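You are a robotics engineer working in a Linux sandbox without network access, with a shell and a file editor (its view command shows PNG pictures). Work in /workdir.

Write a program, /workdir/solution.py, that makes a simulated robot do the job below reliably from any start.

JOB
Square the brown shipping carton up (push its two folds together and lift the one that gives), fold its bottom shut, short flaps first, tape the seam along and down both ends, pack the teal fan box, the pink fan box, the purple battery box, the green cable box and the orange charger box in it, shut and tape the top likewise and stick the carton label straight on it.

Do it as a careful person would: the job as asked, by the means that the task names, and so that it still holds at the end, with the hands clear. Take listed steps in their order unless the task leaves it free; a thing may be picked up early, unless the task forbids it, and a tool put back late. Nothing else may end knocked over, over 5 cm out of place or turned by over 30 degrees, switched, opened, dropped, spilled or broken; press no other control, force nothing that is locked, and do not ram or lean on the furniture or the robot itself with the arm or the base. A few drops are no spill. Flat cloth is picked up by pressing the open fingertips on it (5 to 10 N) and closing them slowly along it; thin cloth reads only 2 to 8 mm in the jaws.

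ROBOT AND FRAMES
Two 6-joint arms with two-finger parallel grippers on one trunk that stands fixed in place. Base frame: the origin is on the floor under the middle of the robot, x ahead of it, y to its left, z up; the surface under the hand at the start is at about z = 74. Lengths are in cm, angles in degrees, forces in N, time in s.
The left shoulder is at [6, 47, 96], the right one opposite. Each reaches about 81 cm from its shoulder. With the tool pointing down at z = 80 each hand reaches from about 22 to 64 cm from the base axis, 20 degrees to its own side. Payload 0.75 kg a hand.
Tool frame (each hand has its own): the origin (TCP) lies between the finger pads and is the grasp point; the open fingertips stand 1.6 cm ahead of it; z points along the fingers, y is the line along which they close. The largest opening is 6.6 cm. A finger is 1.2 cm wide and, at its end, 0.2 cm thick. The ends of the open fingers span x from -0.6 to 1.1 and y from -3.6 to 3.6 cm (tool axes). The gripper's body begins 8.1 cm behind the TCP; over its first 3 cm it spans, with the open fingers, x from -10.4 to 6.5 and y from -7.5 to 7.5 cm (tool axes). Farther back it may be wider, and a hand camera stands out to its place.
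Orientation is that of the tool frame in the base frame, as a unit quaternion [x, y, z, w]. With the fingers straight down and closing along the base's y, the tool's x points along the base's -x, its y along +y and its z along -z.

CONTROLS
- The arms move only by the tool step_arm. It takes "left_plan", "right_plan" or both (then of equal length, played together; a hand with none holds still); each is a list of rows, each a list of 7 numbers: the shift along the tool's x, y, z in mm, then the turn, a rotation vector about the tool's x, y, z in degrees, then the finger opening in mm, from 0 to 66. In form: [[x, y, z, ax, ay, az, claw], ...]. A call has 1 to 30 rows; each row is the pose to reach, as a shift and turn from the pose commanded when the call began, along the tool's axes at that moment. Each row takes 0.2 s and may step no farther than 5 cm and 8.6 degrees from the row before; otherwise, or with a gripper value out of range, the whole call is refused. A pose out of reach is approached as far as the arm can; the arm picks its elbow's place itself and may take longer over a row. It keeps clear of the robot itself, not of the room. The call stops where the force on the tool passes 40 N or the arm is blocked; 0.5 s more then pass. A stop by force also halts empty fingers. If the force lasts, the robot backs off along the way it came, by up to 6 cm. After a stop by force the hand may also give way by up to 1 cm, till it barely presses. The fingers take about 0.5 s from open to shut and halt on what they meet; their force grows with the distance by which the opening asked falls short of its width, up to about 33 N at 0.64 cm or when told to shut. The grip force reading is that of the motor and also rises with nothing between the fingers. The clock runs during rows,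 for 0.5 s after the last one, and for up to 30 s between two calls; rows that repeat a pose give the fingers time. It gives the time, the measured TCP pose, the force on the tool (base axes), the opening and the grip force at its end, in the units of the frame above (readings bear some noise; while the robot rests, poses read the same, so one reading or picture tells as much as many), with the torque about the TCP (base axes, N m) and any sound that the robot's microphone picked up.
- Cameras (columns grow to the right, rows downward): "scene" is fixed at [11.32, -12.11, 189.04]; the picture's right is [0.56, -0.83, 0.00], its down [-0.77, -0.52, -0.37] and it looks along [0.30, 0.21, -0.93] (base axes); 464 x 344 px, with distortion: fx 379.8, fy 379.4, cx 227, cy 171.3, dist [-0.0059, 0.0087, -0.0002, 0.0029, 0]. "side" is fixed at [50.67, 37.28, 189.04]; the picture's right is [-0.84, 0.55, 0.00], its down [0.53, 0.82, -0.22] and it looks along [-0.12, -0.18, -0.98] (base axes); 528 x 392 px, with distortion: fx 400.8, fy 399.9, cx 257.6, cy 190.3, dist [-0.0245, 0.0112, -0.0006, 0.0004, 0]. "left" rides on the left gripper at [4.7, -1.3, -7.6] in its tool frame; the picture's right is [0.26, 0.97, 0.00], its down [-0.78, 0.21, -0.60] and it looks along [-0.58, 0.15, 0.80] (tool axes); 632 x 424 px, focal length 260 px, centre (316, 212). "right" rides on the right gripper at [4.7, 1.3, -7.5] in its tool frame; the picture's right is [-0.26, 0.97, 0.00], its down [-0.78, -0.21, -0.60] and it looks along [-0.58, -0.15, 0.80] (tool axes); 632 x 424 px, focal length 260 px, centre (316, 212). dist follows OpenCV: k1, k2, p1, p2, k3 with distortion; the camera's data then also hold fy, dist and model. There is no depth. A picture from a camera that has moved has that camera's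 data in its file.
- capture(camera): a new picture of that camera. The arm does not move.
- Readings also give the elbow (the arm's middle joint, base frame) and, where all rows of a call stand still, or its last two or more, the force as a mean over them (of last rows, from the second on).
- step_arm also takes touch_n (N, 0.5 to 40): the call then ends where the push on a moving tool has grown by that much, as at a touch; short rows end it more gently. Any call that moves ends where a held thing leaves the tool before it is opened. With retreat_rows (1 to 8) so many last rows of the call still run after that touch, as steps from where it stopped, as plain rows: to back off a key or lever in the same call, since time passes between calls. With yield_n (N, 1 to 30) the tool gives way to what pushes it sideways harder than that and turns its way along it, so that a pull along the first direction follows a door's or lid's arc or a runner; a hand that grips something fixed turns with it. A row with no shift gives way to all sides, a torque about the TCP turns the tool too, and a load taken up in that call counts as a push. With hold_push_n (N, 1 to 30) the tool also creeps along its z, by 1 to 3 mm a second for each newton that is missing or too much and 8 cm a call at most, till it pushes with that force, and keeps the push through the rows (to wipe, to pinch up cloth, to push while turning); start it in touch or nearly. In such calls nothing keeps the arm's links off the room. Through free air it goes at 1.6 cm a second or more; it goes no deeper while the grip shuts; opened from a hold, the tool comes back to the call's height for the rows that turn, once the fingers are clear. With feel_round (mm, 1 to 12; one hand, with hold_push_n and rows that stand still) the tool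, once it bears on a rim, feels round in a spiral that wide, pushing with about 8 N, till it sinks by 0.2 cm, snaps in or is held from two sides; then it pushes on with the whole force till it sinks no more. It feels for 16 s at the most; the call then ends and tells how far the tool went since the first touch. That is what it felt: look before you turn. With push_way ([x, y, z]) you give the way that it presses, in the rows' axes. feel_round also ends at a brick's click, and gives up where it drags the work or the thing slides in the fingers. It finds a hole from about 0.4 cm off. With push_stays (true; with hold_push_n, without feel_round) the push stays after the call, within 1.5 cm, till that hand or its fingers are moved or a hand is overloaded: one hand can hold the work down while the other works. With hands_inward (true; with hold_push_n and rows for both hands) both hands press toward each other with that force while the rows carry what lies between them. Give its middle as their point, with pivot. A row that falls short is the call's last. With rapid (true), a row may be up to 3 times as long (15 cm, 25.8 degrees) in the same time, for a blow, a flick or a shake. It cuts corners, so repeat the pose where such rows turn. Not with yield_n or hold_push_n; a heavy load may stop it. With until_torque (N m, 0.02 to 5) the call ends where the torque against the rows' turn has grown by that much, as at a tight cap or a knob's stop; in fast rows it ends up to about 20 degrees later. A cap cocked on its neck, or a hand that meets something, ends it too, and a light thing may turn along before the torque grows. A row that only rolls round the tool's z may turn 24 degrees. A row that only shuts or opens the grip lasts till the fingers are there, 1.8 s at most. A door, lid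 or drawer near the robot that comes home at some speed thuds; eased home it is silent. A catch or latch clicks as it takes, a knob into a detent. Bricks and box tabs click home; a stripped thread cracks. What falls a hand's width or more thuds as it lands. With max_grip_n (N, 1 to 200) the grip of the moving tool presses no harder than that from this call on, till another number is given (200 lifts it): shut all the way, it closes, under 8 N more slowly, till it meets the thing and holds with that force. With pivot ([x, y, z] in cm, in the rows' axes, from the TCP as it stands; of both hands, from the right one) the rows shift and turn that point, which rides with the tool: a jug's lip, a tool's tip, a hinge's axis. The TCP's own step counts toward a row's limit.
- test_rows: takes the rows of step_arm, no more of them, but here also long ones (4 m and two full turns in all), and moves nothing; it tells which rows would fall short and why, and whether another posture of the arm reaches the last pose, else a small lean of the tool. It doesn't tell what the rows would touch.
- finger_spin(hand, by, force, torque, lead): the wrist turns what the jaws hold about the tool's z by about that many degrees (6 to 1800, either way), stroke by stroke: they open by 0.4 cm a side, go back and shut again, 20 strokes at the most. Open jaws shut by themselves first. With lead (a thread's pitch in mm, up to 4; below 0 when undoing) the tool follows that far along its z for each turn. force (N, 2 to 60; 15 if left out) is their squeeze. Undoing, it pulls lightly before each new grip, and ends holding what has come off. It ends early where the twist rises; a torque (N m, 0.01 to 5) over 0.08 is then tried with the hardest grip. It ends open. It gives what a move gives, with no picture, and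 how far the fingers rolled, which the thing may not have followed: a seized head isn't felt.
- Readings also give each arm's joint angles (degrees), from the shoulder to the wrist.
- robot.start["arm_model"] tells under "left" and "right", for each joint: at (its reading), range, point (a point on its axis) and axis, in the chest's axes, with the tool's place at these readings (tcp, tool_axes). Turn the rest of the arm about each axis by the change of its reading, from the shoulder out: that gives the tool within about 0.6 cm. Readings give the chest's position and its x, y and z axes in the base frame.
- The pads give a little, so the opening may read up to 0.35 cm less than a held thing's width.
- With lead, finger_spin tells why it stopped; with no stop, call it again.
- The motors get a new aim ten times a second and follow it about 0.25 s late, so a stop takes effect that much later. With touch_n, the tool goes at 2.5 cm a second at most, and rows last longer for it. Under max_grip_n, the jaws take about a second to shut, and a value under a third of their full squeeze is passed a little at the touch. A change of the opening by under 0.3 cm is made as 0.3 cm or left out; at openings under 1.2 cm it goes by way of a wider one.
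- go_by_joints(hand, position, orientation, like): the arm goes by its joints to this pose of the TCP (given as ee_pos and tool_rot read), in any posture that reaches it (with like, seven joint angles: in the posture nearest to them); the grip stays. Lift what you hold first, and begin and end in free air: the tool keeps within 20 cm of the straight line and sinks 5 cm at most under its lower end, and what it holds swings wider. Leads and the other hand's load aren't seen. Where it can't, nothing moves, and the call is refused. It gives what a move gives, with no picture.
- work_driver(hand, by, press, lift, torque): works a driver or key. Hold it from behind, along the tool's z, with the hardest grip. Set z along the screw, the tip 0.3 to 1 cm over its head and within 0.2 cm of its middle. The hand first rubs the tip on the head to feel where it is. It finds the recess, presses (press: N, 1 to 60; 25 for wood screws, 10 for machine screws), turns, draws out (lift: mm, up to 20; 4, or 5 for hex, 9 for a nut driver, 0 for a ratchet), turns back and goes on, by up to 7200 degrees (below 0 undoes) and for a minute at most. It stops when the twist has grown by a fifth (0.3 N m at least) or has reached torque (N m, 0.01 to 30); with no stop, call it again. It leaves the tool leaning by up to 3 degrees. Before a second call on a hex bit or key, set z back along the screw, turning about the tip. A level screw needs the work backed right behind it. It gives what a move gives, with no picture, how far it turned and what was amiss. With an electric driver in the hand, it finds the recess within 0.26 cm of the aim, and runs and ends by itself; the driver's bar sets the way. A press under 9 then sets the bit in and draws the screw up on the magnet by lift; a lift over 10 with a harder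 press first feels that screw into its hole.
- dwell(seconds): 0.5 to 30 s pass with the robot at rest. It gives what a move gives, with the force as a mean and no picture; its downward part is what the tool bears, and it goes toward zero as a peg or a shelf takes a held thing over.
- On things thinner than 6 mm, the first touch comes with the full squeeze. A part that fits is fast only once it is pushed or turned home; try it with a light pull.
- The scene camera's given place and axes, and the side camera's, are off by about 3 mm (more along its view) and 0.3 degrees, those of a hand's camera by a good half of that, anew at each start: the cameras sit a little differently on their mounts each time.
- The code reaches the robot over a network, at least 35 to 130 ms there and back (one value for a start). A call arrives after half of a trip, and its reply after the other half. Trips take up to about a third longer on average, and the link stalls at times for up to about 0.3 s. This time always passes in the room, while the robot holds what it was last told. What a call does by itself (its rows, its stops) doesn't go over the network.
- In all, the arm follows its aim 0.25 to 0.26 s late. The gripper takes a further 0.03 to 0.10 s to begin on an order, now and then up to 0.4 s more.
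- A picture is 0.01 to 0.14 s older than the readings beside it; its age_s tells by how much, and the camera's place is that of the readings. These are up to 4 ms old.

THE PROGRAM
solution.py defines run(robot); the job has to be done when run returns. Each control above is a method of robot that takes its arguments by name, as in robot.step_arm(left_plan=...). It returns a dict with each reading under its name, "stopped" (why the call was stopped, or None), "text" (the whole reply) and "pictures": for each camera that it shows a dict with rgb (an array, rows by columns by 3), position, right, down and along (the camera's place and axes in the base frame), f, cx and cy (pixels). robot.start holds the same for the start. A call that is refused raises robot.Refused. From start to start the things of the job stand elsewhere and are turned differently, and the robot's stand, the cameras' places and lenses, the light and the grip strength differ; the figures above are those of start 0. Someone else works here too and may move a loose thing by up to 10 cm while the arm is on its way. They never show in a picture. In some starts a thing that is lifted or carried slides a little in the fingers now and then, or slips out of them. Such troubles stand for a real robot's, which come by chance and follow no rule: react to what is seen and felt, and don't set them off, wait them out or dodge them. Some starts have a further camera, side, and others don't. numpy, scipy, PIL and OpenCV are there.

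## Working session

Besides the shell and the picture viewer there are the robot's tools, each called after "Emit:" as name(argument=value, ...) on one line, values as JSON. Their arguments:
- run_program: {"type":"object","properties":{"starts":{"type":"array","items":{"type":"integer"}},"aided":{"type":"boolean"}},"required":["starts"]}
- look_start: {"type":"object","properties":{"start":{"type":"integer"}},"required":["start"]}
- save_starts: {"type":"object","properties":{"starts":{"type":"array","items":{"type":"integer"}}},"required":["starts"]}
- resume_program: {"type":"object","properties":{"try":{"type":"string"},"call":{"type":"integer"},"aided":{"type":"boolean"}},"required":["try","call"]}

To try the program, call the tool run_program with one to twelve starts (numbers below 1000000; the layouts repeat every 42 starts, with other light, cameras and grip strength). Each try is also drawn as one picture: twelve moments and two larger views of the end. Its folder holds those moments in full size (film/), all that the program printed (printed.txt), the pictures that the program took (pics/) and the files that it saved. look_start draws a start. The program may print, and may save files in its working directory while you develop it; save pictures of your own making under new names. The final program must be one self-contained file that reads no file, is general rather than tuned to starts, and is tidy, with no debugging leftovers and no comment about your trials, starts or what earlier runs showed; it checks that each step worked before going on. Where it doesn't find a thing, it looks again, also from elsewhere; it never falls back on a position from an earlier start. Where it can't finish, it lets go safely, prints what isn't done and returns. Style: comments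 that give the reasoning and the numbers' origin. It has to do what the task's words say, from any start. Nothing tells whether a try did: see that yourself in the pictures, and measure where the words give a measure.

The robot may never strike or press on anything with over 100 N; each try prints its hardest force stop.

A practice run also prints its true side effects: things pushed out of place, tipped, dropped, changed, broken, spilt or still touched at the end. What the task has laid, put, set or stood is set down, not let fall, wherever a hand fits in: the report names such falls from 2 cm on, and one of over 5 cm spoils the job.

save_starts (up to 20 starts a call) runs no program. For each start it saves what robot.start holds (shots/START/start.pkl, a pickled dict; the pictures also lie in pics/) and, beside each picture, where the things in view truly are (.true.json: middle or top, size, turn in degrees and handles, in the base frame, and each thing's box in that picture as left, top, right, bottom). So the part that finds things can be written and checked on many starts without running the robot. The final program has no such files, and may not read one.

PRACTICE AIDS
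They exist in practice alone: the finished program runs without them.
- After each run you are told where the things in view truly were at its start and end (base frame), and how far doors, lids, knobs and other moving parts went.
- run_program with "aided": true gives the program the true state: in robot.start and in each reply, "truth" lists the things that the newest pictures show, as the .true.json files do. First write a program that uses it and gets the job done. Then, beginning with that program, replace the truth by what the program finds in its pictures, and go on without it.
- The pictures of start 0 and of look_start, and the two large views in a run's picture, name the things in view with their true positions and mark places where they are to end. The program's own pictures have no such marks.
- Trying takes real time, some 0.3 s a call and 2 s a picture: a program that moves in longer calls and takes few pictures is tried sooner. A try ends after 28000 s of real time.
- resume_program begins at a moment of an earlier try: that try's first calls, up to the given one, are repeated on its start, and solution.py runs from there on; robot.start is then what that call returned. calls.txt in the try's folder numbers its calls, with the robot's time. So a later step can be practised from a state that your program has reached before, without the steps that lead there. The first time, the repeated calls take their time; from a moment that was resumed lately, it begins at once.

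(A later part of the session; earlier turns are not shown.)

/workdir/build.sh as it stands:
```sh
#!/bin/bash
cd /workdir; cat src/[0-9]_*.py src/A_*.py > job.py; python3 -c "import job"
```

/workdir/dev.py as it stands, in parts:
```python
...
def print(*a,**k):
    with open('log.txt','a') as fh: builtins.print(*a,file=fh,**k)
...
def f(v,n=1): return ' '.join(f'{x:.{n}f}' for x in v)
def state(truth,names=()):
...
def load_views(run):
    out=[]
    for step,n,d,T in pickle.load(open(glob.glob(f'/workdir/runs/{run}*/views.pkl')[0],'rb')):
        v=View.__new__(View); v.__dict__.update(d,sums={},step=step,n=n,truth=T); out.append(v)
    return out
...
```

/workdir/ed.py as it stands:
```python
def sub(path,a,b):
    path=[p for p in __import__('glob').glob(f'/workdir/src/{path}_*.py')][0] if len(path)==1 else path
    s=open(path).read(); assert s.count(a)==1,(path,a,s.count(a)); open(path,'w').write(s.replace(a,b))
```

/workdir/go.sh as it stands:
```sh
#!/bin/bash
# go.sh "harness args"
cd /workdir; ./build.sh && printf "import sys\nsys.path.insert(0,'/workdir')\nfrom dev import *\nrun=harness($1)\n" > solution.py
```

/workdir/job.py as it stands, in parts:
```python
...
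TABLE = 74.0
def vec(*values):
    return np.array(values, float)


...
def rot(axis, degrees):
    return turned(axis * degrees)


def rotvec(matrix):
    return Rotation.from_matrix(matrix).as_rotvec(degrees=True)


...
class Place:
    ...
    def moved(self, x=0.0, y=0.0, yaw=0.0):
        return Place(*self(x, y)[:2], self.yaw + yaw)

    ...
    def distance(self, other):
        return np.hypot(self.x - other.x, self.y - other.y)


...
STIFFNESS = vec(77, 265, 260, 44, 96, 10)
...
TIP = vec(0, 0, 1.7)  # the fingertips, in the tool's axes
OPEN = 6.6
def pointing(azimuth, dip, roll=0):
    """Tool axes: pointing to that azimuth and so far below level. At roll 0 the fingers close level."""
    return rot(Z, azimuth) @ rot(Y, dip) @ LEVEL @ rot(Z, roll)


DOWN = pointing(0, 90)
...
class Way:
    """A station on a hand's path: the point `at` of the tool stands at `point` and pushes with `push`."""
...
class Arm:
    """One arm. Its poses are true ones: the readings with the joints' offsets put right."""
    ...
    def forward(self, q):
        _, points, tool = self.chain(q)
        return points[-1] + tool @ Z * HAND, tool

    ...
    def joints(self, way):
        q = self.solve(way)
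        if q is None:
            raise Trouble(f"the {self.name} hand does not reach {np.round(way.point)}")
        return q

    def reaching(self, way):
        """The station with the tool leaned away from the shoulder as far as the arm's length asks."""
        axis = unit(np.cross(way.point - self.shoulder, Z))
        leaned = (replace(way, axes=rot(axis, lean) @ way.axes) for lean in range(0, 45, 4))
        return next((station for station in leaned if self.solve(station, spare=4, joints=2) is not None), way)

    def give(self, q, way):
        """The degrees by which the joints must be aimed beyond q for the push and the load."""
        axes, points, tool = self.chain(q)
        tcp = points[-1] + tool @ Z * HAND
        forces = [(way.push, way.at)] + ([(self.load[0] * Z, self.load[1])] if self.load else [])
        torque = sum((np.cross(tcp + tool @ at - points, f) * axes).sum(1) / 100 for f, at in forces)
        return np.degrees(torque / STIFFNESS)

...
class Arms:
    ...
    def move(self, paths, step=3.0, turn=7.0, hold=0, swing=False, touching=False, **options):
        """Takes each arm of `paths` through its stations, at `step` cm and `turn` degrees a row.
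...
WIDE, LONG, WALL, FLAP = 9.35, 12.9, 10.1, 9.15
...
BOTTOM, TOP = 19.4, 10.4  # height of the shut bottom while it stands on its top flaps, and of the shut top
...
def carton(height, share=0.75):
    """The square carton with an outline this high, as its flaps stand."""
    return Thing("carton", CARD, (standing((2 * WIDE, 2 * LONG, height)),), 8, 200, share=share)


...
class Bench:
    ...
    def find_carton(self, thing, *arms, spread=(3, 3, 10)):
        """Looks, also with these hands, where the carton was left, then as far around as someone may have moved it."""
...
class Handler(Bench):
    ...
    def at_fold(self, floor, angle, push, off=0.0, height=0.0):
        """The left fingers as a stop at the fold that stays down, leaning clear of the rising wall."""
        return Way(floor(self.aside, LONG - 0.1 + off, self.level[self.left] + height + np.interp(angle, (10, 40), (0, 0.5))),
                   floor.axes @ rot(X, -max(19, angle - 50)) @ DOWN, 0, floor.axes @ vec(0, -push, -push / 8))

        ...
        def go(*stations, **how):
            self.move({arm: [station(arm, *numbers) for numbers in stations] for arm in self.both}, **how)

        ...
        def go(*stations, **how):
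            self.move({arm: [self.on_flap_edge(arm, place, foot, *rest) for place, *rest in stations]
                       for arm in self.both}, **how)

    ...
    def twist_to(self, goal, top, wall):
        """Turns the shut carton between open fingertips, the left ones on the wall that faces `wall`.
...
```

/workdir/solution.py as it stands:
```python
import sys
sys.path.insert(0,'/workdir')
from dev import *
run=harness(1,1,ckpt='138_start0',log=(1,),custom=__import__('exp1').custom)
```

```bash
cd /workdir; python3 - <<'E'
from ed import sub
sub('5',"""                way = replace(self.at_fold(floor, angle, push, off, height), at=TIP - 0.5 * X,
                              axes=floor.axes @ rot(X, -max(9, 0.3 * angle)) @ DOWN @ rot(Z, 90))
""","""                way = replace(self.at_fold(floor, angle, push, off, height), at=TIP - 0.5 * X,
                              axes=floor.axes @ rot(X, -max(9, 0.25 * angle)) @ DOWN @ rot(Z, 90))
""")
sub('5',"go((52, 5), (45, 2), (30, 0), (15, 0, 1.3), step=1.5, touching=True)","""go((52, 5), step=1.5, hold=4)  # it keeps 11 degrees of that
                    go((45, 2), (30, 0), (15, 0, 1.3), step=1.5, touching=True)""")
E
./build.sh; python3 - <<'E'
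from job import *
def disp(name,way):
    a=Arm(name); q=a.joints(way); g=a.give(q,way)
    t0,R0=a.forward(q); t1,R1=a.forward(q+g)
    return np.round(np.linalg.norm(t1-t0),2),np.round(np.linalg.norm(rotvec(R0.T@R1)),1),np.round(g,1)
L=Arm('left')
for p,az in (((48.6,10.4,82),42),((47.7,9.4,82),42),((47,8.7,82),42),((48.1,8.3,82),38),((49,11,82),44)):
    n=rot(Z,az)@X
    print(p,disp('left',L.reaching(Way(vec(*p),pointing(az+180,65),OPEN,-15*n))))
print(disp('left',Way(vec(45,27,74),rot(X,-19)@DOWN,0,vec(0,-22,-3))),disp('left',Way(vec(45,27,74),rot(X,-19)@DOWN,0,vec(0,-28,-3))))
print(disp('left',Way(vec(41.3,30.8,74),rot(X,-9)@DOWN,0,vec(0,-22,-3))),disp('left',Way(vec(35.3,27,74),rot(X,-19)@DOWN,0,vec(0,-26,-3))))
print(disp('right',Way(vec(45,-16,74),rot(X,3)@DOWN,0,vec(0,22,0))),disp('right',Way(vec(45,-16,74),rot(X,3)@DOWN,0,vec(0,28,0))))
E
grep -h "blocked" runs/138_start13/printed.txt runs/138_start13/log.txt | head -2 | cut -c1-400
```

```text
(48.6, 10.4, 82) (np.float64(7.21), np.float64(6.7), array([ 6.2,  0.1,  0.3,  3.5,  0.7, -0. ]))
(47.7, 9.4, 82) (np.float64(7.22), np.float64(6.7), array([6.2, 0.1, 0.2, 3.5, 0.7, 0. ]))
(47, 8.7, 82) (np.float64(7.22), np.float64(6.6), array([6.2, 0.1, 0.2, 3.5, 0.6, 0. ]))
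(48.1, 8.3, 82) (np.float64(7.36), np.float64(6.8), array([6.3, 0.1, 0.3, 3.4, 0.8, 0. ]))
(49, 11, 82) (np.float64(7.2), np.float64(6.6), array([6.2, 0.1, 0.2, 3.5, 0.7, 0. ]))
(np.float64(5.52), np.float64(4.5), array([ 6.4, -0. , -0.5,  3.4,  0.2,  0. ])) (np.float64(7.05), np.float64(5.8), array([ 8.1, -0.1, -0.7,  4.4,  0.3,  0. ]))
(np.float64(4.58), np.float64(3.8), array([ 5.8, -0.1, -0.6,  3.4, -0.4,  0. ])) (np.float64(4.02), np.float64(3.9), array([ 5.7, -0.3, -1. ,  2.9,  0.7, -0. ]))
(np.float64(6.92), np.float64(6.1), array([ 6.4, -0.6, -1.2,  4. , -1.7, -0. ])) (np.float64(8.83), np.float64(7.8), array([ 8.1, -0.8, -1.5,  5. , -2.1, -0. ]))
   ! 470 {'stopped in row 8 (left hand)': 'the arm was blocked (hand on something outside); the command'} [('48.5 11.7 83.8', '-7 4 0'), ('30.0 1.0 83.4', '-5 -7 1')]
FAILED in 15 call 474 Trouble('the arm was stopped: stopped in row 8 (left hand): the arm was blocked (hand on s C[32.7 -0.4 79.2]134/90 btf90 carton[59.6 -34.6 81.5]-96/0 ftf90 ltf90 rtf90 ['<lambda>:1917', 'turn_round:1291', 'twist_to:1278', 'go:1272', 'move:318']
```

```bash
cd /workdir; cat > exp1.py <<'E'
from dev import *
import dev
def custom(J,P):
    top=TOP
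    J.find_carton(carton(top), *J.both, spread=(4, 4, 45))
    J.twist_to(replace(J.spot,yaw=45),top,90); print(state(P.truth))
    J.find_carton(carton(top), *J.both, spread=(4, 4, 45)); print(J.carton,state(P.truth))
    place=J.carton
    def on_wall(arm,out,height=0.,push=0.):
        azimuth = place.yaw + (0 if arm is J.left else 180)
        normal, along, _ = rot(Z, azimuth).T
        return arm.reaching(Way(place(0, 0, top - 2.5 + height) + normal * (WIDE + out), pointing(azimuth + 180, 65), OPEN, -push * normal))
    J.move({a:on_wall(a,2,7) for a in J.both},swing=True); J.move({a:on_wall(a,2) for a in J.both})
    for F in np.arange(10,19,0.7):
        J.move({a:on_wall(a,0,0,F) for a in J.both},hold=4,step=1.3)
        print(round(F,1),[round(float(np.linalg.norm(a.sent[0]-a.reading[0])),2) for a in J.both],f(J.left.force,0),f(J.right.force,0))
E
./go.sh "15,15,ckpt='138_start13',custom=__import__('exp1').custom"
```

```text
(no output)
```

Emit:
resume_program(try="138_start13", call=453, aided=true)

```text
start 13: the program ran to its end; ended at 751 s after 30 calls; force stops 4, the hardest at 41 N; side effects: none; picture: runs/144_start13/film.png
truly, at the start (base frame, cm): brown shipping carton middle [31.7, 21.4, 74.2], turned -85.0 degrees; teal fan box middle [54.3, 35.9, 77.3], turned 176.0 degrees; brown shipping carton inside top [27.3, 21.0, 83.3], turned -85.0 degrees; pink fan box middle [52.5, 50.7, 77.3], turned -108.0 degrees; purple battery box middle [24.6, 47.3, 75.2], turned 79.0 degrees; green cable box middle [35.6, 38.8, 75.2], turned -166.0 degrees; orange charger box middle [32.9, 48.0, 75.7], turned -128.0 degrees; carton label middle [59.6, -34.6, 81.5], turned -96.0 degrees; brown shipping carton back wall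 middle [33.1, 3.4, 75.2], turned to 178.0 degrees (shut 90.0, open 0.0); brown shipping carton back bottom flap middle [23.5, 2.7, 75.2], turned to 0.0 degrees (shut 90.0, open 0.0); brown shipping carton right wall middle [33.4, -0.1, 74.5], turned to 2.0 degrees (shut 90.0, open 0.0); brown shipping carton right bottom flap middle [24.2, -0.8, 74.5], turned to -0.0 degrees (shut 90.0, open 0.0); brown shipping carton back top flap middle [42.7, 4.2, 75.2], turned to 0.0 degrees (shut 90.0, open 0.0); brown shipping carton right top flap middle [42.6, 0.7, 74.5], turned to -0.0 degrees (shut 90.0, open 0.0); brown shipping carton front bottom flap middle [22.1, 20.6, 74.2], turned to 0.0 degrees (shut 90.0, open 0.0); brown shipping carton left wall middle [31.4, 24.9, 74.9], turned to 2.0 degrees (shut 90.0, open 0.0)
truly, at the end (base frame, cm): brown shipping carton middle [49.8, 13.9, 88.1], turned 122.0 degrees; teal fan box middle [56.0, 35.5, 77.3], turned -178.0 degrees; brown shipping carton inside top [42.0, 9.1, 92.6], turned 122.0 degrees; pink fan box middle [52.5, 50.7, 77.3], turned -108.0 degrees; purple battery box middle [24.6, 47.3, 75.2], turned 79.0 degrees; green cable box middle [35.6, 38.8, 75.2], turned -166.0 degrees; orange charger box middle [32.9, 48.0, 75.7], turned -128.0 degrees; carton label middle [59.6, -34.6, 81.5], turned -96.0 degrees; brown shipping carton back top flap middle [34.7, 3.7, 78.5], turned to 2.7 degrees (shut 90.0, open 0.0); brown shipping carton back wall middle [34.5, 3.6, 88.1], turned to 88.0 degrees (shut 90.0, open 0.0); brown shipping carton front bottom flap middle [45.9, 11.5, 93.2], turned to 89.8 degrees (shut 90.0, open 0.0); brown shipping carton back bottom flap middle [38.4, 6.1, 93.2], turned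 to 89.8 degrees (shut 90.0, open 0.0); brown shipping carton left bottom flap middle [46.3, 1.8, 92.8], turned to 89.7 degrees (shut 90.0, open 0.0); brown shipping carton right bottom flap middle [38.0, 15.7, 92.8], turned to 89.7 degrees (shut 90.0, open 0.0); brown shipping carton left top flap middle [48.8, -1.9, 78.9], turned to 1.3 degrees (shut 90.0, open 0.0); brown shipping carton left wall middle [48.9, -2.0, 88.1], turned to 92.0 degrees (shut 90.0, open 0.0)
truly, parts that move: brown shipping carton back wall turns from 90 (shut) to 0 (open) degrees: 178 at the start, 45.2 to 178 on the way, 88 at the end; brown shipping carton back bottom flap turns from 90 (shut) to 0 (open) degrees: 0 at the start, 0 to 90.3 on the way, 89.8 at the end; brown shipping carton right wall turns from 90 (shut) to 0 (open) degrees: 2 at the start, 2 to 134.8 on the way, 92 at the end; brown shipping carton right bottom flap turns from 90 (shut) to 0 (open) degrees: -0 at the start, -0.9 to 110.8 on the way, 89.7 at the end; brown shipping carton back top flap turns from 90 (shut) to 0 (open) degrees: 0 at the start, -19.7 to 5.8 on the way, 2.7 at the end; brown shipping carton right top flap turns from 90 (shut) to 0 (open) degrees: -0 at the start, -1 to 1.8 on the way, 1.4 at the end; brown shipping carton front bottom flap turns from 90 (shut) to 0 (open) degrees: 0 at the start, -1.1 to 90.3 on the way, 89.8 at the end; brown shipping carton left wall turns from 90 (shut) to 0 (open) degrees: 2 at the start, 2 to 134.8 on the way, 92 at the end
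```

```bash
cd /workdir; cut -c1-200 runs/144_start13/log.txt
```

```text
resumed, hands off by 31.16 
C[50.0 13.1 88.1]121/90 ltf1 rtf1
Place(x=np.float64(42.86342271751508), y=np.float64(7.607490184420177), yaw=np.float64(30.78540520383767)) C[50.0 13.1 88.1]121/90 rtf1
10.0 [5.01, 3.17] 3 10 0 -13 -13 1
10.7 [5.38, 3.46] 15 4 2 -14 -13 -1
11.4 [5.8, 3.68] 20 3 4 -12 -7 0
12.1 [6.13, 3.87] 6 9 1 -12 -7 1
12.8 [6.46, 4.03] 12 9 1 -14 -12 -1
13.5 [6.78, 4.21] 10 10 -0 -13 -8 0
14.2 [7.12, 4.38] 14 8 2 -16 -13 0
14.9 [7.44, 4.54] 18 8 3 -16 -12 -0
15.6 [7.76, 4.7] 20 7 4 -16 -13 -0
16.3 [8.01, 4.91] 10 12 0 -17 -15 -1
   ! 483 {'stopped in row 3 (left hand)': 'the arm was blocked (hand on something outside); the command'} [('50.7 14.3 83.2', '-4 3 1'), ('33.2 3.7 83.4', '-0 2 0')]
FAILED in 15 call 483 Trouble('the arm was stopped: stopped in row 3 (left hand): the arm was blocked (hand on s C[49.8 13.9 88.1]122/90 btf3 ltf1 ['custom:15', 'move:318']
```

```bash
cd /workdir; python3 - <<'E'
from dev import *
import builtins
for run in ('138_start13','138_start17','120_start4','129_start0','129_start17','129_start3','129_start28','129_start13'):
    try: V=load_views(run)
    except Exception as e: continue
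    last=None; out=[]
    for v in V:
        if v.step in ((5,15) if run[:3]=='138' else (5,16)):
            for t in v.truth:
                if t['name']=='brown shipping carton':
                    c=np.array(t['centre'])[:2]+9.15*rot(Z,t['yaw'])[:2,1]*(-1 if v.step>5 else 1)
                    s=f"{v.step}:({c[0]:.1f},{c[1]:.1f},{t['yaw']:.0f})"
                    if s!=last: out.append(s)
                    last=s
    builtins.print(run,*out)
E
ls runs | tail -40 | tr '\n' ' '
```

```text
138_start13 5:(34.2,5.1,-86) 5:(36.6,7.4,-46) 5:(35.6,6.7,46) 5:(31.8,4.4,88) 15:(38.0,4.7,93) 15:(40.6,7.0,135) 15:(39.4,6.0,134) 15:(38.3,5.3,134) 15:(37.1,3.9,-137) 15:(31.4,4.8,-91) 15:(31.5,3.9,-89) 15:(31.3,3.8,-87) 15:(31.4,3.9,-86) 15:(31.7,3.6,-85)
138_start17 5:(35.0,4.7,-88) 5:(32.8,3.2,-43) 5:(32.7,3.0,45) 5:(32.0,3.8,90) 15:(38.5,3.8,89) 15:(42.4,6.8,131) 15:(41.0,5.7,130) 15:(40.1,5.1,129)
120_start4 5:(32.8,3.4,-43) 5:(35.6,6.0,45) 5:(37.3,3.8,91) 16:(40.6,5.4,130) 16:(39.8,4.6,-138) 16:(32.6,4.8,-95)
119_start4 120_start17 120_start28 120_start4 121_start17 121_start2 121_start28 121_start3 122_start3 123_start3 124_start3 125_start3 126_start3 127_start3 128_start3 129_start4 129_start5 129_start6 129_start7 129_start8 129_start9 130_start7 131_start5 132_start9 133_start0 133_start13 133_start17 134_start13 135_start0 136_start0 137_start0 138_start0 138_start13 138_start17 139_start13 140_start17 141_start0 142_start0 143_start0 144_start13 
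```

```bash
cd /workdir; python3 - <<'E'
from ed import sub
sub('1','''        forces = [(way.push, way.at)] + ([(self.load[0] * Z, self.load[1])] if self.load else [])
        torque = sum((np.cross(tcp + tool @ at - points, f) * axes).sum(1) / 100 for f, at in forces)
        return np.degrees(torque / STIFFNESS)
''','''
        def bend(force, at):
            return np.degrees((np.cross(tcp + tool @ at - points, force) * axes).sum(1) / 100 / STIFFNESS)

        # The robot takes a hand that stays 8 cm behind its aim for blocked.
        pushing = bend(way.push, way.at)
        pushing *= 6.5 / max(np.linalg.norm(self.forward(q + pushing)[0] - tcp), 6.5)
        return pushing + (bend(self.load[0] * Z, self.load[1]) if self.load else 0)
''')
sub('5','''    def turn_round(self, top):''','''    def push_out(self, top):
        """It turns about where its weight lies and so creeps toward the robot; both hands push it back."""
        def station(arm, x, height=0.0):
            return Way(vec(x - WIDE, self.carton.y + 9 * arm.side, TABLE + top - 3 + height), pointing(0, 72), OPEN)

        near, far = self.carton.x - 2, self.spot.x + 0.5
        self.move({arm: station(arm, near, 8) for arm in self.both}, swing=True)
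        self.move({arm: [station(arm, near), station(arm, far), station(arm, far - 2), station(arm, far - 2, 8)]
                   for arm in self.both}, step=1.2)
        self.carton = replace(self.carton, x=self.spot.x)

    def turn_round(self, top):''')
sub('5','''            if abs(self.carton.yaw - 180) < 8 and self.carton.distance(self.spot) < 5:
                self.carton = self.carton.moved(yaw=-180)
                return
            wall = 90 * np.ceil((35 - self.carton.yaw) / 90)
            self.twist_to(replace(self.spot, yaw=min(135 - wall, 180)), top, wall)
''','''            if abs(self.carton.yaw - 180) > 8 or abs(self.carton.y - self.spot.y) > 4:
                wall = 90 * np.ceil((35 - self.carton.yaw) / 90)
                self.twist_to(replace(self.spot, yaw=min(135 - wall, 180)), top, wall)
            elif self.carton.x < self.spot.x - 3:
                self.push_out(top)
            else:
                self.carton = self.carton.moved(yaw=-180)
                return
''')
sub('5','''        for _ in range(7):
            self.find_carton(carton(top), *self.both, spread=(4, 4, 45))''','''        for _ in range(8):
            self.find_carton(carton(top), *self.both, spread=(6, 4, 45))''')
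E
./build.sh; cat src/7_tape.py
```

```text
# ---------------------------------------------------------------------------------------------
# Taping
# ---------------------------------------------------------------------------------------------

# In the gun's frame: where the handle is gripped, the roller's middle, and the centre of its 4.5 N.
HANDLE, ROLLER, GUN_CENTRE = vec(-8.5, -1.8, 2.9), vec(14.1, -5.0, 3.4), vec(2.5, 0.2, 2.9)
ROLLER_RADIUS, NOSE, TAPE = 1.1, 23.5, 4.8
GUN_BODY = np.r_[disc(5.6, (3.6, 0.85, 0)), disc(5.6, (3.6, 0.85, 5.8)), block(vec(5.7, 5.2, 5.6), (12.5, -3.6, 2.8))]
IN_LINE = np.column_stack([Z, Y, -X])  # the gun's axes in the tool's, with the handle along the fingers


class Taper(Folder):

    def on_handle(self, raised=0.0, claw=0.0):
        """The hand on the gun's handle, which is raised about the nose; at 50 degrees they are in line."""
        frame = self.gun.axes @ rot(X, self.lean)
        return Way(self.gun(*HANDLE) + NOSE * frame @ vec(1 - cos(raised), 0, sin(raised)),
                   frame @ pointing(0, np.interp(raised, (10, 50), (90, 50))), claw, at=TCP)

    def hanging(self, height):
        return Way(self.gun(*HANDLE + (*self.plumb, NOSE + height)), self.gun.axes @ DOWN, 0, at=TCP)

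    def dragging(self, raised):
        """On the way from in line to hanging, at the height at which the nose still bears on the table."""
        way = self.on_handle(50).toward(self.hanging(0), (raised - 50) / 40)
        return way.shifted(Z * (TABLE + 0.2 + NOSE * sin(raised) + HANDLE[2] * cos(raised) - way.point[2]))

    def choose_lift(self, top):
        """Leans the hand away from the carton, and has the gun come to hang where it meets nothing on the way."""
        blocks = Block(self.carton, (2 * WIDE, 2 * LONG, top)), feeder_block(self.label), *BASE

        def cost(plumb):
            self.plumb = plumb
            ways = [self.dragging(raised) for raised in range(58, 91, 8)]
            body = np.vstack([way.tcp + (GUN_BODY - HANDLE) @ (way.axes @ IN_LINE).T for way in ways])
            return 20 * max(1.5 - min(b.gap(body).min() for b in blocks), 0) + np.hypot(plumb[0] + 2, plumb[1])

        for self.lean in range(0, 21, 4):
            way = self.on_handle()
            if clearance(way.tcp, way.axes, blocks[:1]) > 0.7:
                break
        self.plumb = min(itertools.product(range(-8, 5, 2), range(-10, 5)), key=cost)

    def take_gun(self, top):
        """Takes the gun so that it points along the fingers; held crosswise it would twist out of them.

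        With its nose left on the table, it turns between the pads as the handle is raised. The pads
        hold so little twist that the nose must stay down until the gun hangs nearly plumb.
        """
        right = self.right

        def hover(gun):
            self.gun = gun
            self.choose_lift(top)
            return self.on_handle(claw=5.6).backed(11)

        for _ in range(3):
            self.approach(right, GUN, self.gun, hover, self.seek_gun)
            self.move({right: self.on_handle(claw=5.6)}, step=1.5)
            self.arms.grip(0, right)
            if 1.9 < right.opening < 2.5:
                self.move({right: [self.on_handle(a) for a in range(4, 53, 4)]}, step=2, turn=5)
                right.load = 4.5, IN_LINE @ (GUN_CENTRE - HANDLE)
                self.move({right: [*map(self.dragging, (58, 66, 74, 82)), self.hanging(4)]}, step=1.5, turn=4)
                return
            self.arms.grip(5.6, right)
            self.move({right: hover(self.gun)})
        raise Trouble("the tape gun's handle cannot be gripped")

    def put_gun(self):
        right = self.right
        self.move({right: self.hanging(5)}, swing=True)
        self.move({right: self.on_handle(50).shifted(2 * Z)}, step=1.5, turn=4, touching=True)
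        right.load = None
        self.move({right: [self.on_handle(a) for a in range(50, 5, -4)]}, step=2, turn=5, touching=True)
        self.arms.touch(right, self.on_handle().shifted(-0.6 * Z), 10, step=0.25)
        self.arms.grip(5.6, right)
        self.move({right: self.on_handle(claw=5.6).backed(12)})

    def return_gun(self):
        """From wherever the hand is with it: up and off the carton first."""
        right = self.right
        if right.load and right.opening > 1:
            if right.way.point[1] > self.carton.y - LONG - 8:
                self.move({right: replace(right.way.shifted(vec(0, -2, 4)), push=0 * Z)})
            self.move({right: self.rolling(-23, max(right.way.point[2] - TABLE, 12), 70)})
            self.put_gun()
        right.load = None

    def rolling(self, y, height, dip, along=0.0, down=0.0):
        """The gun's roller over the seam, its handle toward the right and raised by `dip`.

        Pressed down, the arm carries it sideways by a millimetre for each newton.
        """
        twist = rot(Y, self.twist)
        return Way(self.carton(-0.1 * down, y, height), self.carton.axes @ pointing(90, dip, 90) @ twist.T, 0,
                   self.carton.axes @ vec(0, along, -down), twist @ IN_LINE @ (ROLLER - HANDLE))

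    def aim_gun(self, top, start, taped):
        """Hovers over the seam and finds how far the gun is twisted between the pads.

        The tape only takes within 1.3 cm of the seam, which is 3 degrees of twist. The left hand looks
        along the seam, or at the first strip's end, and sees the tape at the gun's nose.
        """
        right, (across, ahead, _), self.twist = self.right, self.carton.axes.T, 0.0
        self.move({right: self.rolling(-20, max(top + 5, 18), 50)}, swing=True)
        for _ in range(4):
            self.move({right: self.rolling(start - 1, top + ROLLER_RADIUS + 3, 45)})
            self.arms.settle(right)
            view, roller = self.eyes.hand(self.left), right.here(right.way.at).point
            nose, clear = view.band(view.tan, line(roller + ahead, 2 * Z), across, TAPE)
            if taped:
                seam, plain = view.band(view.tan, line(self.carton(0, LONG, top - 1), -2 * Z), across, TAPE)
            else:
                seam, plain = view.band(view.shade, line(self.carton(0, 5, top), 6 * ahead), across, 0.3)
            print('aim', np.round([nose, clear, seam, plain], 2), right.force)
            if clear < 0.15:
                raise Trouble("the tape gun sits askew in the hand")
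            off = nose - (seam if plain > 0.1 and abs(seam) < 2 else 0)
            self.twist -= np.degrees(off / NOSE)
            if abs(off) < 0.7:
                return

    def lay_strip(self, top, start):
        """Rolls tape from `start` along the seam, over its right end and down the wall, and cuts it.

        The gun rocks in the jaws: on the top its roller trails by 2.5 cm, on the wall it hangs 2.7 cm low.
        """
        right, high, out = self.right, top + ROLLER_RADIUS, -LONG - ROLLER_RADIUS

        def roll(*stations, **how):
            self.move({right: [self.rolling(*station) for station in stations]}, **how)
            return right.here(right.way.at).point[2] - right.way.point[2]

        roll((start, high + 2, 45))
        self.arms.heard.clear()
        roll((start, high + 0.5, 45), (start - 2, high - 0.8, 45, 0, 8), (start - 4, high - 0.8, 45, -2, 8), step=0.8)
        if "rip" not in " ".join(self.arms.heard):  # no tape comes off the roll
            roll((start - 4, high + 3, 45))
            return
        roll((-5, high - 0.8, 45, -3, 8), (out - 0.5, high - 0.8, 36, -1, 8), step=1)
        for past in (2.6, 3.6, 4.6):  # until the roller is not held up by the top any more
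            roll((out - past, high + 0.4, 31, -2, 1), step=0.6)
            held = roll((out - past + 0.5, top - 0.7, 30, 0, 1), step=0.8, hold=1)
            print('corner', past, held, right.force)
            if held < 0.7:
                break
        roll((out + 0.4, top - 0.7, 30, 6, 2), (out + 0.4, top - 1.3, 30, 6, 3), step=0.8)
        low = max(top - 5.5, 7)  # where the nose still clears the table
        roll((out + 0.4, low, 30, 6, 3), step=1)
        roll((out - 0.6, low - 0.3, 48, 4, 3), (out - 2.2, low - 0.5, 65, 3, 2), step=1.5, turn=4)
        roll((out - 4, low - 0.5, 65, 0, 1), (out - 9, low - 0.5, 65), step=1.5)
        print('strip', self.arms.heard)

    def see_tape(self, top):
        """Looks at the seam's right half and tells how far from its middle on it is taped without a gap."""
        view = self.find_carton(carton(top), self.right)[-1]
        way = np.arange(0, LONG + 6, 0.2)
        tan = view.sample(view.tan, np.array([[self.carton(x, -min(s, LONG), top - max(s - LONG, 0)) for s in way]
                                              for x in (-4, -1, 0, 1, 4)]))
        bare = (np.median(tan[1:4], axis=0) - tan[::4].min(0) < 0.1) & (np.abs(way - LONG) > 1)
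        print('taped', way[bare].min(initial=way[-1]), np.round((np.median(tan[1:4], axis=0) - tan[::4].min(0))[::4] * 100).astype(int))
        return way[bare].min(initial=way[-1])

    def hold_down(self, top):
        """The left fingertips astride the seam's left end, so that the tape does not drag the carton."""
        astride = self.tip((OPEN / 2, LONG - 1.6, top), -90, 38, claw=OPEN)
        self.move({self.left: astride.shifted(4 * Z)}, swing=True)
        self.move({self.left: [astride, replace(astride, push=-12 * Z)]}, step=1.2)

    def release(self):
        if self.left.way.push.any():
            free = self.left.way.shifted(3 * Z, push=0 * Z)
            self.move({self.left: [free, free.backed(6)]})

    def tape_right_end(self, top, second):
        """The left hand holds the flaps down, and does not let go of them while they are not taped."""
        start = 8 if second else 3
        for _ in range(5):
            taped = self.see_tape(top)
            if taped > LONG + 5:
                self.release()
                self.folded = False
                return
            if second or taped > 4:
                self.release()
                self.hold_down(top)
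            elif not self.left.way.push.any():
                self.shut(top)
                self.find_carton(carton(top), self.right)
            try:
                self.take_gun(top)
                self.aim_gun(top, start, second)
                self.lay_strip(top, start)
            except Trouble as trouble:
                print(f"While taping, {trouble}.")
                self.arms.push_again()
            self.return_gun()
        raise Trouble("the tape does not take")
```

```bash
cd /workdir; cat src/8_pack.py src/9_label.py
```

```text
# ---------------------------------------------------------------------------------------------
# Packing
# ---------------------------------------------------------------------------------------------

FLOOR = 0.75  # the folded bottom flaps
SHELF = FLOOR + FAN[2]


@dataclass(frozen=True)
class Berth:
    """How a box is gripped, and where the middle of its bottom goes in the carton."""
    size: tuple
    point: np.ndarray
    axes: np.ndarray
    depth: float      # of the fingertips under the box's top
    dip: float = 90   # of the hand, along the box
    along: float = 0  # of the fingers from the box's middle

    @property
    def tips(self):
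        return vec(self.along, 0, self.size[2] - self.depth)

    def holding(self, point, axes, claw=0.0):
        """The hand with the box's bottom at this point."""
        grip = pointing(0, self.dip)
        return Way(point, axes @ grip, claw, at=TIP - self.tips @ grip)

    def taking(self, box, lean, claw):
        """The hand at the standing box. If it leans sideways, the box tips square to the jaws as they shut."""
        return Way(box(*self.tips + Z * claw / 4 * abs(sin(lean))), box.axes @ rot(X, lean) @ pointing(0, self.dip), claw)

    def eyeing(self, box):
        """Turned as for the grip, so that the arm's errors are the same in the look and in the grip."""
        return looking(box(0, 0, self.size[2]), box.axes @ pointing(0, self.dip), 31 - self.size[2])

    def tilted(self, by):
        """Gripped at another dip. In the carton the hand stands as before, so the box lands on one end."""
        axes = self.axes @ rot(Y, -by)
        rise = self.size[0] / 2 * (abs(axes[2, 0]) - abs(self.axes[2, 0]))
        return replace(self, dip=self.dip + by, axes=axes, point=self.point + rise * Z)


# The hand is nearly as wide as the carton, so the fans go in leaning and rock back against the long
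# walls. The flat boxes lie on them, between the short flaps' ends. The charger box is too high for
# that; the fingers only just enter the gap between the fans, so it hangs from one end to reach down.
BERTHS = dict(teal=Berth(FAN, vec(5.7, 0, FLOOR + 1.0), rot(Y, -20) @ rot(Z, -90), 3.3),
              pink=Berth(FAN, vec(-5.7, 0, FLOOR + 1.0), rot(Y, 20) @ rot(Z, -90), 3.3),
              purple=Berth(SMALL, vec(4.6, -0.7, SHELF), rot(Z, 0), 1.7, 75),
              green=Berth(SMALL, vec(-4.6, -0.7, SHELF), rot(Z, 180), 1.7, 75),
              orange=Berth(CHARGER, vec(0, 5.8, 2.5), rot(X, -30) @ rot(Z, -90), 1.1, 120, 2.5))
OVER_FLAPS = BOARD + WALL + FLAP + 2.5


class Packer(Taper):

    def choose_grip(self, colour, box):
        """Either end ahead, and leaning no more than keeps the hand off the robot, the carton and the wall."""
        blocks = *BASE, Block(self.carton, (2 * WIDE + 1, 2 * LONG + 1, OVER_FLAPS))
        leans = (0,) if SIZES[colour] == FAN else (0, -7, 7, -14, 14)

        def cost(grip):
            place, berth, lean = grip
            way = berth.taking(place, lean, OPEN)
            ways = way, *map(self.left.reaching, (way.backed(5), way.shifted(10 * Z), berth.eyeing(place)))
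            angles = [self.left.solve(way, spare=2) for way in ways]
            if any(q is None for q in angles) or np.ptp(angles, axis=0).max() > 120:
                return np.inf
            body = np.vstack([way.tcp + HAND_BODY @ way.axes.T for way in ways])
            lack = max(1 - min(self.wall - 1 - body[:, 1].max(), *(b.gap(body).min() for b in blocks)), 0)
            straight = 3 * max(16 - min(q[4] for q in angles), 0)  # a straight wrist spins at the least move
            return 30 * lack + straight + abs(berth.dip - BERTHS[colour].dip) + 1.5 * abs(lean) + abs(angles[0][5]) / 30

        return min(itertools.product((box, box.moved(yaw=180)), (BERTHS[colour].tilted(by) for by in (0, -7, 7, -14, 14)),
                                     leans), key=cost)

    def holds(self, colour):
        """The pads give by up to 0.35 cm."""
        return self.left.way.claw == 0 and -0.55 < self.left.opening - SIZES[colour][1] < 0.25

    def lift(self, arm):
        """Takes the hand straight up, until what it holds is over the carton's flaps."""
        way = replace(arm.way, push=0 * Z)
        heights = np.linspace(0, max(TABLE + OVER_FLAPS + 3 - (way.tcp + way.axes @ TIP)[2], 0), 5)
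        self.move({arm: [arm.reaching(way.shifted(height * Z)) for height in heights[1:]]}, step=2.5)

    def pick(self, colour):
        """Grips the box and tells its berth."""
        left, size = self.left, SIZES[colour]

        def hover(box):
            self.boxes[colour] = box
            place, berth, _ = self.choose_grip(colour, box)
            return left.reaching(berth.eyeing(place))

        self.approach(left, PALE_BOXES[colour], self.boxes[colour], hover, lambda views: self.seek_box(colour, views))
        place, berth, lean = self.choose_grip(colour, self.boxes[colour])
        grip = berth.taking(place, lean, min(size[1] + 1.5 + abs(lean) / 20, OPEN))
        print('grip', colour, place, berth.dip, lean)
        self.move({left: left.reaching(grip.backed(berth.depth + 1.5))})
        self.arms.settle(left, within=0.12)
        if self.arms.touch(left, grip, 8, step=1) < 0.6:
            self.arms.grip(0, left)
        if not self.holds(colour):
            self.arms.grip(grip.claw, left)
            raise Trouble(f"the fingers missed the {colour} box")
        return berth

    def stow(self, berth):
        left = self.left

        def station(height, inward=0.0):
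            point = berth.point + vec(-inward * np.sign(berth.point[0]), 0, height)
            return berth.holding(self.carton(*point), self.carton.axes @ berth.axes)

        self.find_carton(OPEN_CARTON, self.right)
        upright = pointing(self.carton.yaw + heading(berth.axes @ X), 90) @ pointing(0, berth.dip).T
        above = left.reaching(berth.holding(self.carton(0, berth.point[1] / 2 + 1, OVER_FLAPS), upright))
        self.move({left: above}, swing=True)
        self.move({left: station(8, 0.8)}, step=2)
        self.move({left: station(1.5)}, step=1)
        self.move({left: station(-0.3)}, step=0.6, touching=True)
        self.arms.grip(min(berth.size[1] + 0.7, OPEN), left)
        self.move({left: left.way.backed(berth.depth + 1)}, step=1, touching=True)
        self.move({left: left.reaching(replace(above, claw=None, at=TIP))})

    def pack(self, colour):
        for attempt in range(6):
            try:
                if not self.holds(colour):
                    berth = self.pick(colour)
                self.lift(self.left)
                self.stow(berth)
                del self.boxes[colour]
                return
            except Trouble as trouble:
                print('retry', trouble)
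                if attempt == 5:
                    raise
                self.lift(self.left)


# ---------------------------------------------------------------------------------------------
# The label
# ---------------------------------------------------------------------------------------------

HELD = LABEL_SIZE[0] / 2 - 1.6  # from its middle to the fingertips, within the 2.4 cm that overhang the feeder
LABEL_ASIDE = 4.6  # from the seam to its middle: the leaflet shows it centred on a long flap
STUCK_LABEL = replace(LABEL, paint=(("white",), ("table", "brown")), parts=(block(LABEL_SIZE, (0, 0, TOP)),))


class Labeller(Packer):

    def take_label(self):
        """Pinches its free end, as level as the tape gun and the robot's base plate allow, and peels it off."""
        right = self.right

        def hover(label):
            self.label = label
            return right.reaching(looking(label(0, 0, LABEL_HEIGHT), label.axes @ DOWN, 24))

        def station(dip, claw, back=0.0, height=0.0):
            return Way(self.label(-HELD - back, 0, LABEL_HEIGHT + height), self.label.axes @ pointing(0, dip, 90), claw,
                       cocked=True)

        def cost(dip):
            way = station(dip, 3, 3)
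            if any(right.solve(station(dip, 3, back, height), spare=2) is None for back, height in ((0, 0), (3, 8))):
                return np.inf
            return dip + 30 * max(1 - clearance(way.tcp, way.axes, BASE + gun_blocks(self.gun)), 0)

        self.approach(right, LABEL, self.label, hover, self.seek_label)
        dip = min(range(25, 56, 5), key=cost)
        self.move({right: station(dip, 3, 3, 8)}, swing=True)
        self.move({right: station(dip, 3, 3)}, step=2)
        self.arms.settle(right, within=0.12)
        # The hand rises as it shuts, or the upper fingertip would come down on the feeder's edge.
        self.move({right: [station(dip, 3), station(dip, 1.8, 0, 0.3), station(dip, 0, 0, 0.9)]}, step=1, hold=4, touching=True)
        self.move({right: [station(dip, 0, 0.5, 2), station(dip, 0, 3, 6)]}, step=0.7)
        self.move({right: station(25, 0, 5, 14)}, step=1.5)

    def over_flap(self, height, back=0.0, claw=0.0):
        """The label's held end over its place. At a dip of 25 degrees the lower finger lies almost flat."""
        twist = rot(Y, self.twist)
        return Way(self.carton(LABEL_ASIDE, -HELD - back, TOP + height), self.carton.axes @ pointing(90, 25, 90) @ twist.T,
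                   claw, cocked=True)

    def aim_label(self):
        """Holds the label over the carton and turns it straight; tells whether there is one in the fingers."""
        def shape(along, across, twist, droop):
            axes = self.carton.axes @ rot(Z, 90) @ rot(Y, droop) @ rot(Z, twist)
            return [self.right.here().point + (block(LABEL_SIZE) + (HELD + along, across, 0)) @ axes.T]

        self.twist = 0.0
        self.move({self.right: self.over_flap(9),
                   self.left: looking(self.carton(LABEL_ASIDE, 0, TOP + 5), pointing(-90, 70), 22)}, swing=True)
        for _ in range(3):
            self.arms.settle(self.right)
            views = [self.eyes.hand(self.left)]
            numbers = fit(views, STUCK_LABEL.paint, shape, (0, 0, 0, 39), (1, 1.5, 20, 5))
            share, area = evidence(views, STUCK_LABEL.paint, shape(*numbers))
            print('label', np.round(numbers, 1), share, area)
            if share < 0.7 or area < 40:
                return False
            if abs(numbers[2]) < 2:
                break
            self.twist += numbers[2]
            self.move({self.right: self.over_flap(9)})
        return True

    def lay_label(self):
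        """The free end goes down first. The left hand holds it there while the right one draws away, then smooths it."""
        left, right = self.both

        def pressing(y, height, claw, down=0.0):
            return Way(self.carton(LABEL_ASIDE, y, TOP + height), self.carton.axes @ pointing(-90, 65), claw, -down * Z)

        for _ in range(3):
            self.take_label()
            if self.aim_label():
                break
            self.withdraw(*self.both)
        else:
            raise Trouble("the label does not come off its feeder")
        self.move({right: self.over_flap(0.6)}, step=0.8, touching=True)
        self.move({left: pressing(3, 4, 4)}, swing=True)
        self.move({left: pressing(3, 0, 4, 8)}, step=1)
        self.move({right: [self.over_flap(1, 0, 1), self.over_flap(1, 1.5, 1), self.over_flap(1.2, 4, 1),
                           self.over_flap(8, 8, 1)]}, step=0.7)
        self.withdraw(right)
        for claw in (0.8, 3.2, 5.6):
            for end in (-5.1, 5.1):
                self.move({left: [replace(left.way.shifted(1.2 * Z), push=0 * Z), pressing(-end / 4, 1.2, claw),
                                  pressing(-end / 4, 0, claw, 7), pressing(end, 0, claw, 7)]}, step=0.8)
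        self.move({left: pressing(5, 5, OPEN)})

    def label_skew(self):
        """How far the label on the carton is turned from its edges; None if there is none on it."""
        label = STUCK_LABEL.refine(self.find_carton(carton(TOP), *self.both), self.carton.moved(LABEL_ASIDE, 0, 90))
        print('stuck', label and (self.carton.local(label()), wrap(label.yaw - self.carton.yaw - 90, 180)))
        return label and abs(wrap(label.yaw - self.carton.yaw - 90, 180))

    def stick_label(self):
        if self.label_skew() is None:
            self.lay_label()
        skew = self.label_skew()
        if skew is None or skew > 6:
            raise Trouble("no label lies straight on the carton")
```

```bash
cd /workdir && ls && cat go.sh build.sh && wc -l src/*.py && cat src/A_run.py
```

```text
__pycache__
al.sh
build.sh
crop.sh
dev.py
dry.py
ed.py
exp.py
exp1.py
go.sh
hand.py
job.py
last.sh
lg.sh
lg2.sh
lib.py
lib0.py
log.txt
moved.py
out.sh
pics
runs
shots
solution.py
src
start0
strips.py
tmp
unroll.py
#!/bin/bash
# go.sh "harness args"
cd /workdir; ./build.sh && printf "import sys\nsys.path.insert(0,'/workdir')\nfrom dev import *\nrun=harness($1)\n" > solution.py
#!/bin/bash
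cd /workdir; cat src/[0-9]_*.py src/A_*.py > job.py; python3 -c "import job"
   390 src/1_arms.py
   293 src/2_eyes.py
   133 src/3_things.py
   141 src/4_bench.py
   364 src/5_carton.py
   127 src/6_flaps.py
   201 src/7_tape.py
   141 src/8_pack.py
   108 src/9_label.py
    58 src/A_run.py
  1956 total


# ---------------------------------------------------------------------------------------------
# The job
# ---------------------------------------------------------------------------------------------

class Job(Labeller):

    def let_go(self):
        """Sets down what the hands hold and takes them back out of the way, as far as the arms allow."""
        def back_off(arm):
            way = arm.here(TCP)
            self.arms.grip(max(arm.way.claw, min(arm.opening + 0.6, OPEN)), arm)
            steeper = rot(Y, 12 * max(way.axes[0, 2], 0)) @ way.axes  # backing level, it would meet the base plate
            self.move({arm: arm.reaching(way.backed(6, axes=steeper).shifted(Z))}, step=1.5, touching=True)
            self.lift(arm)

        actions = [self.return_gun, *(lambda arm=arm: back_off(arm) for arm in self.both), lambda: self.withdraw(*self.both)]
        for action in actions:
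            try:
                action()
            except (Trouble, self.arms.robot.Refused) as trouble:
                print(f"While letting go, {trouble}.")

    def attempt(self, name, step):
        """Each step begins with a look at how things stand, so it can be begun anew."""
        for _ in range(3):
            try:
                step()
                return True
            except (Trouble, self.arms.robot.Refused) as trouble:
                print(f"While {name}, {trouble}.")
                self.let_go()
        return False

    def steps(self):
        return [("finding the things", self.survey),
                ("squaring the carton", self.square),
                ("standing it bottom up", self.stand_on_head),
                ("folding the bottom shut", lambda: self.shut(BOTTOM)),
                ("taping the bottom to one end", lambda: self.tape_right_end(BOTTOM, False)),
                ("turning the carton round", lambda: self.turn_round(BOTTOM)),
                ("taping the bottom to the other end", lambda: self.tape_right_end(BOTTOM, True)),
                ("turning it upright", self.turn_upright),
                *((f"packing the {colour} box", lambda colour=colour: self.pack(colour)) for colour in BOXES),
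                ("folding the top shut", lambda: self.shut(TOP)),
                ("taping the top to one end", lambda: self.tape_right_end(TOP, False)),
                ("turning the carton round", lambda: self.turn_round(TOP)),
                ("taping the top to the other end", lambda: self.tape_right_end(TOP, True)),
                ("sticking the label on", self.stick_label)]


def run(robot):
    job = Job(robot)
    steps = job.steps()
    while steps and job.attempt(*steps[0]):
        del steps[0]
    print("Not done: " + "; ".join(name for name, _ in steps) + "." if steps else "The carton is packed and labelled.")
```

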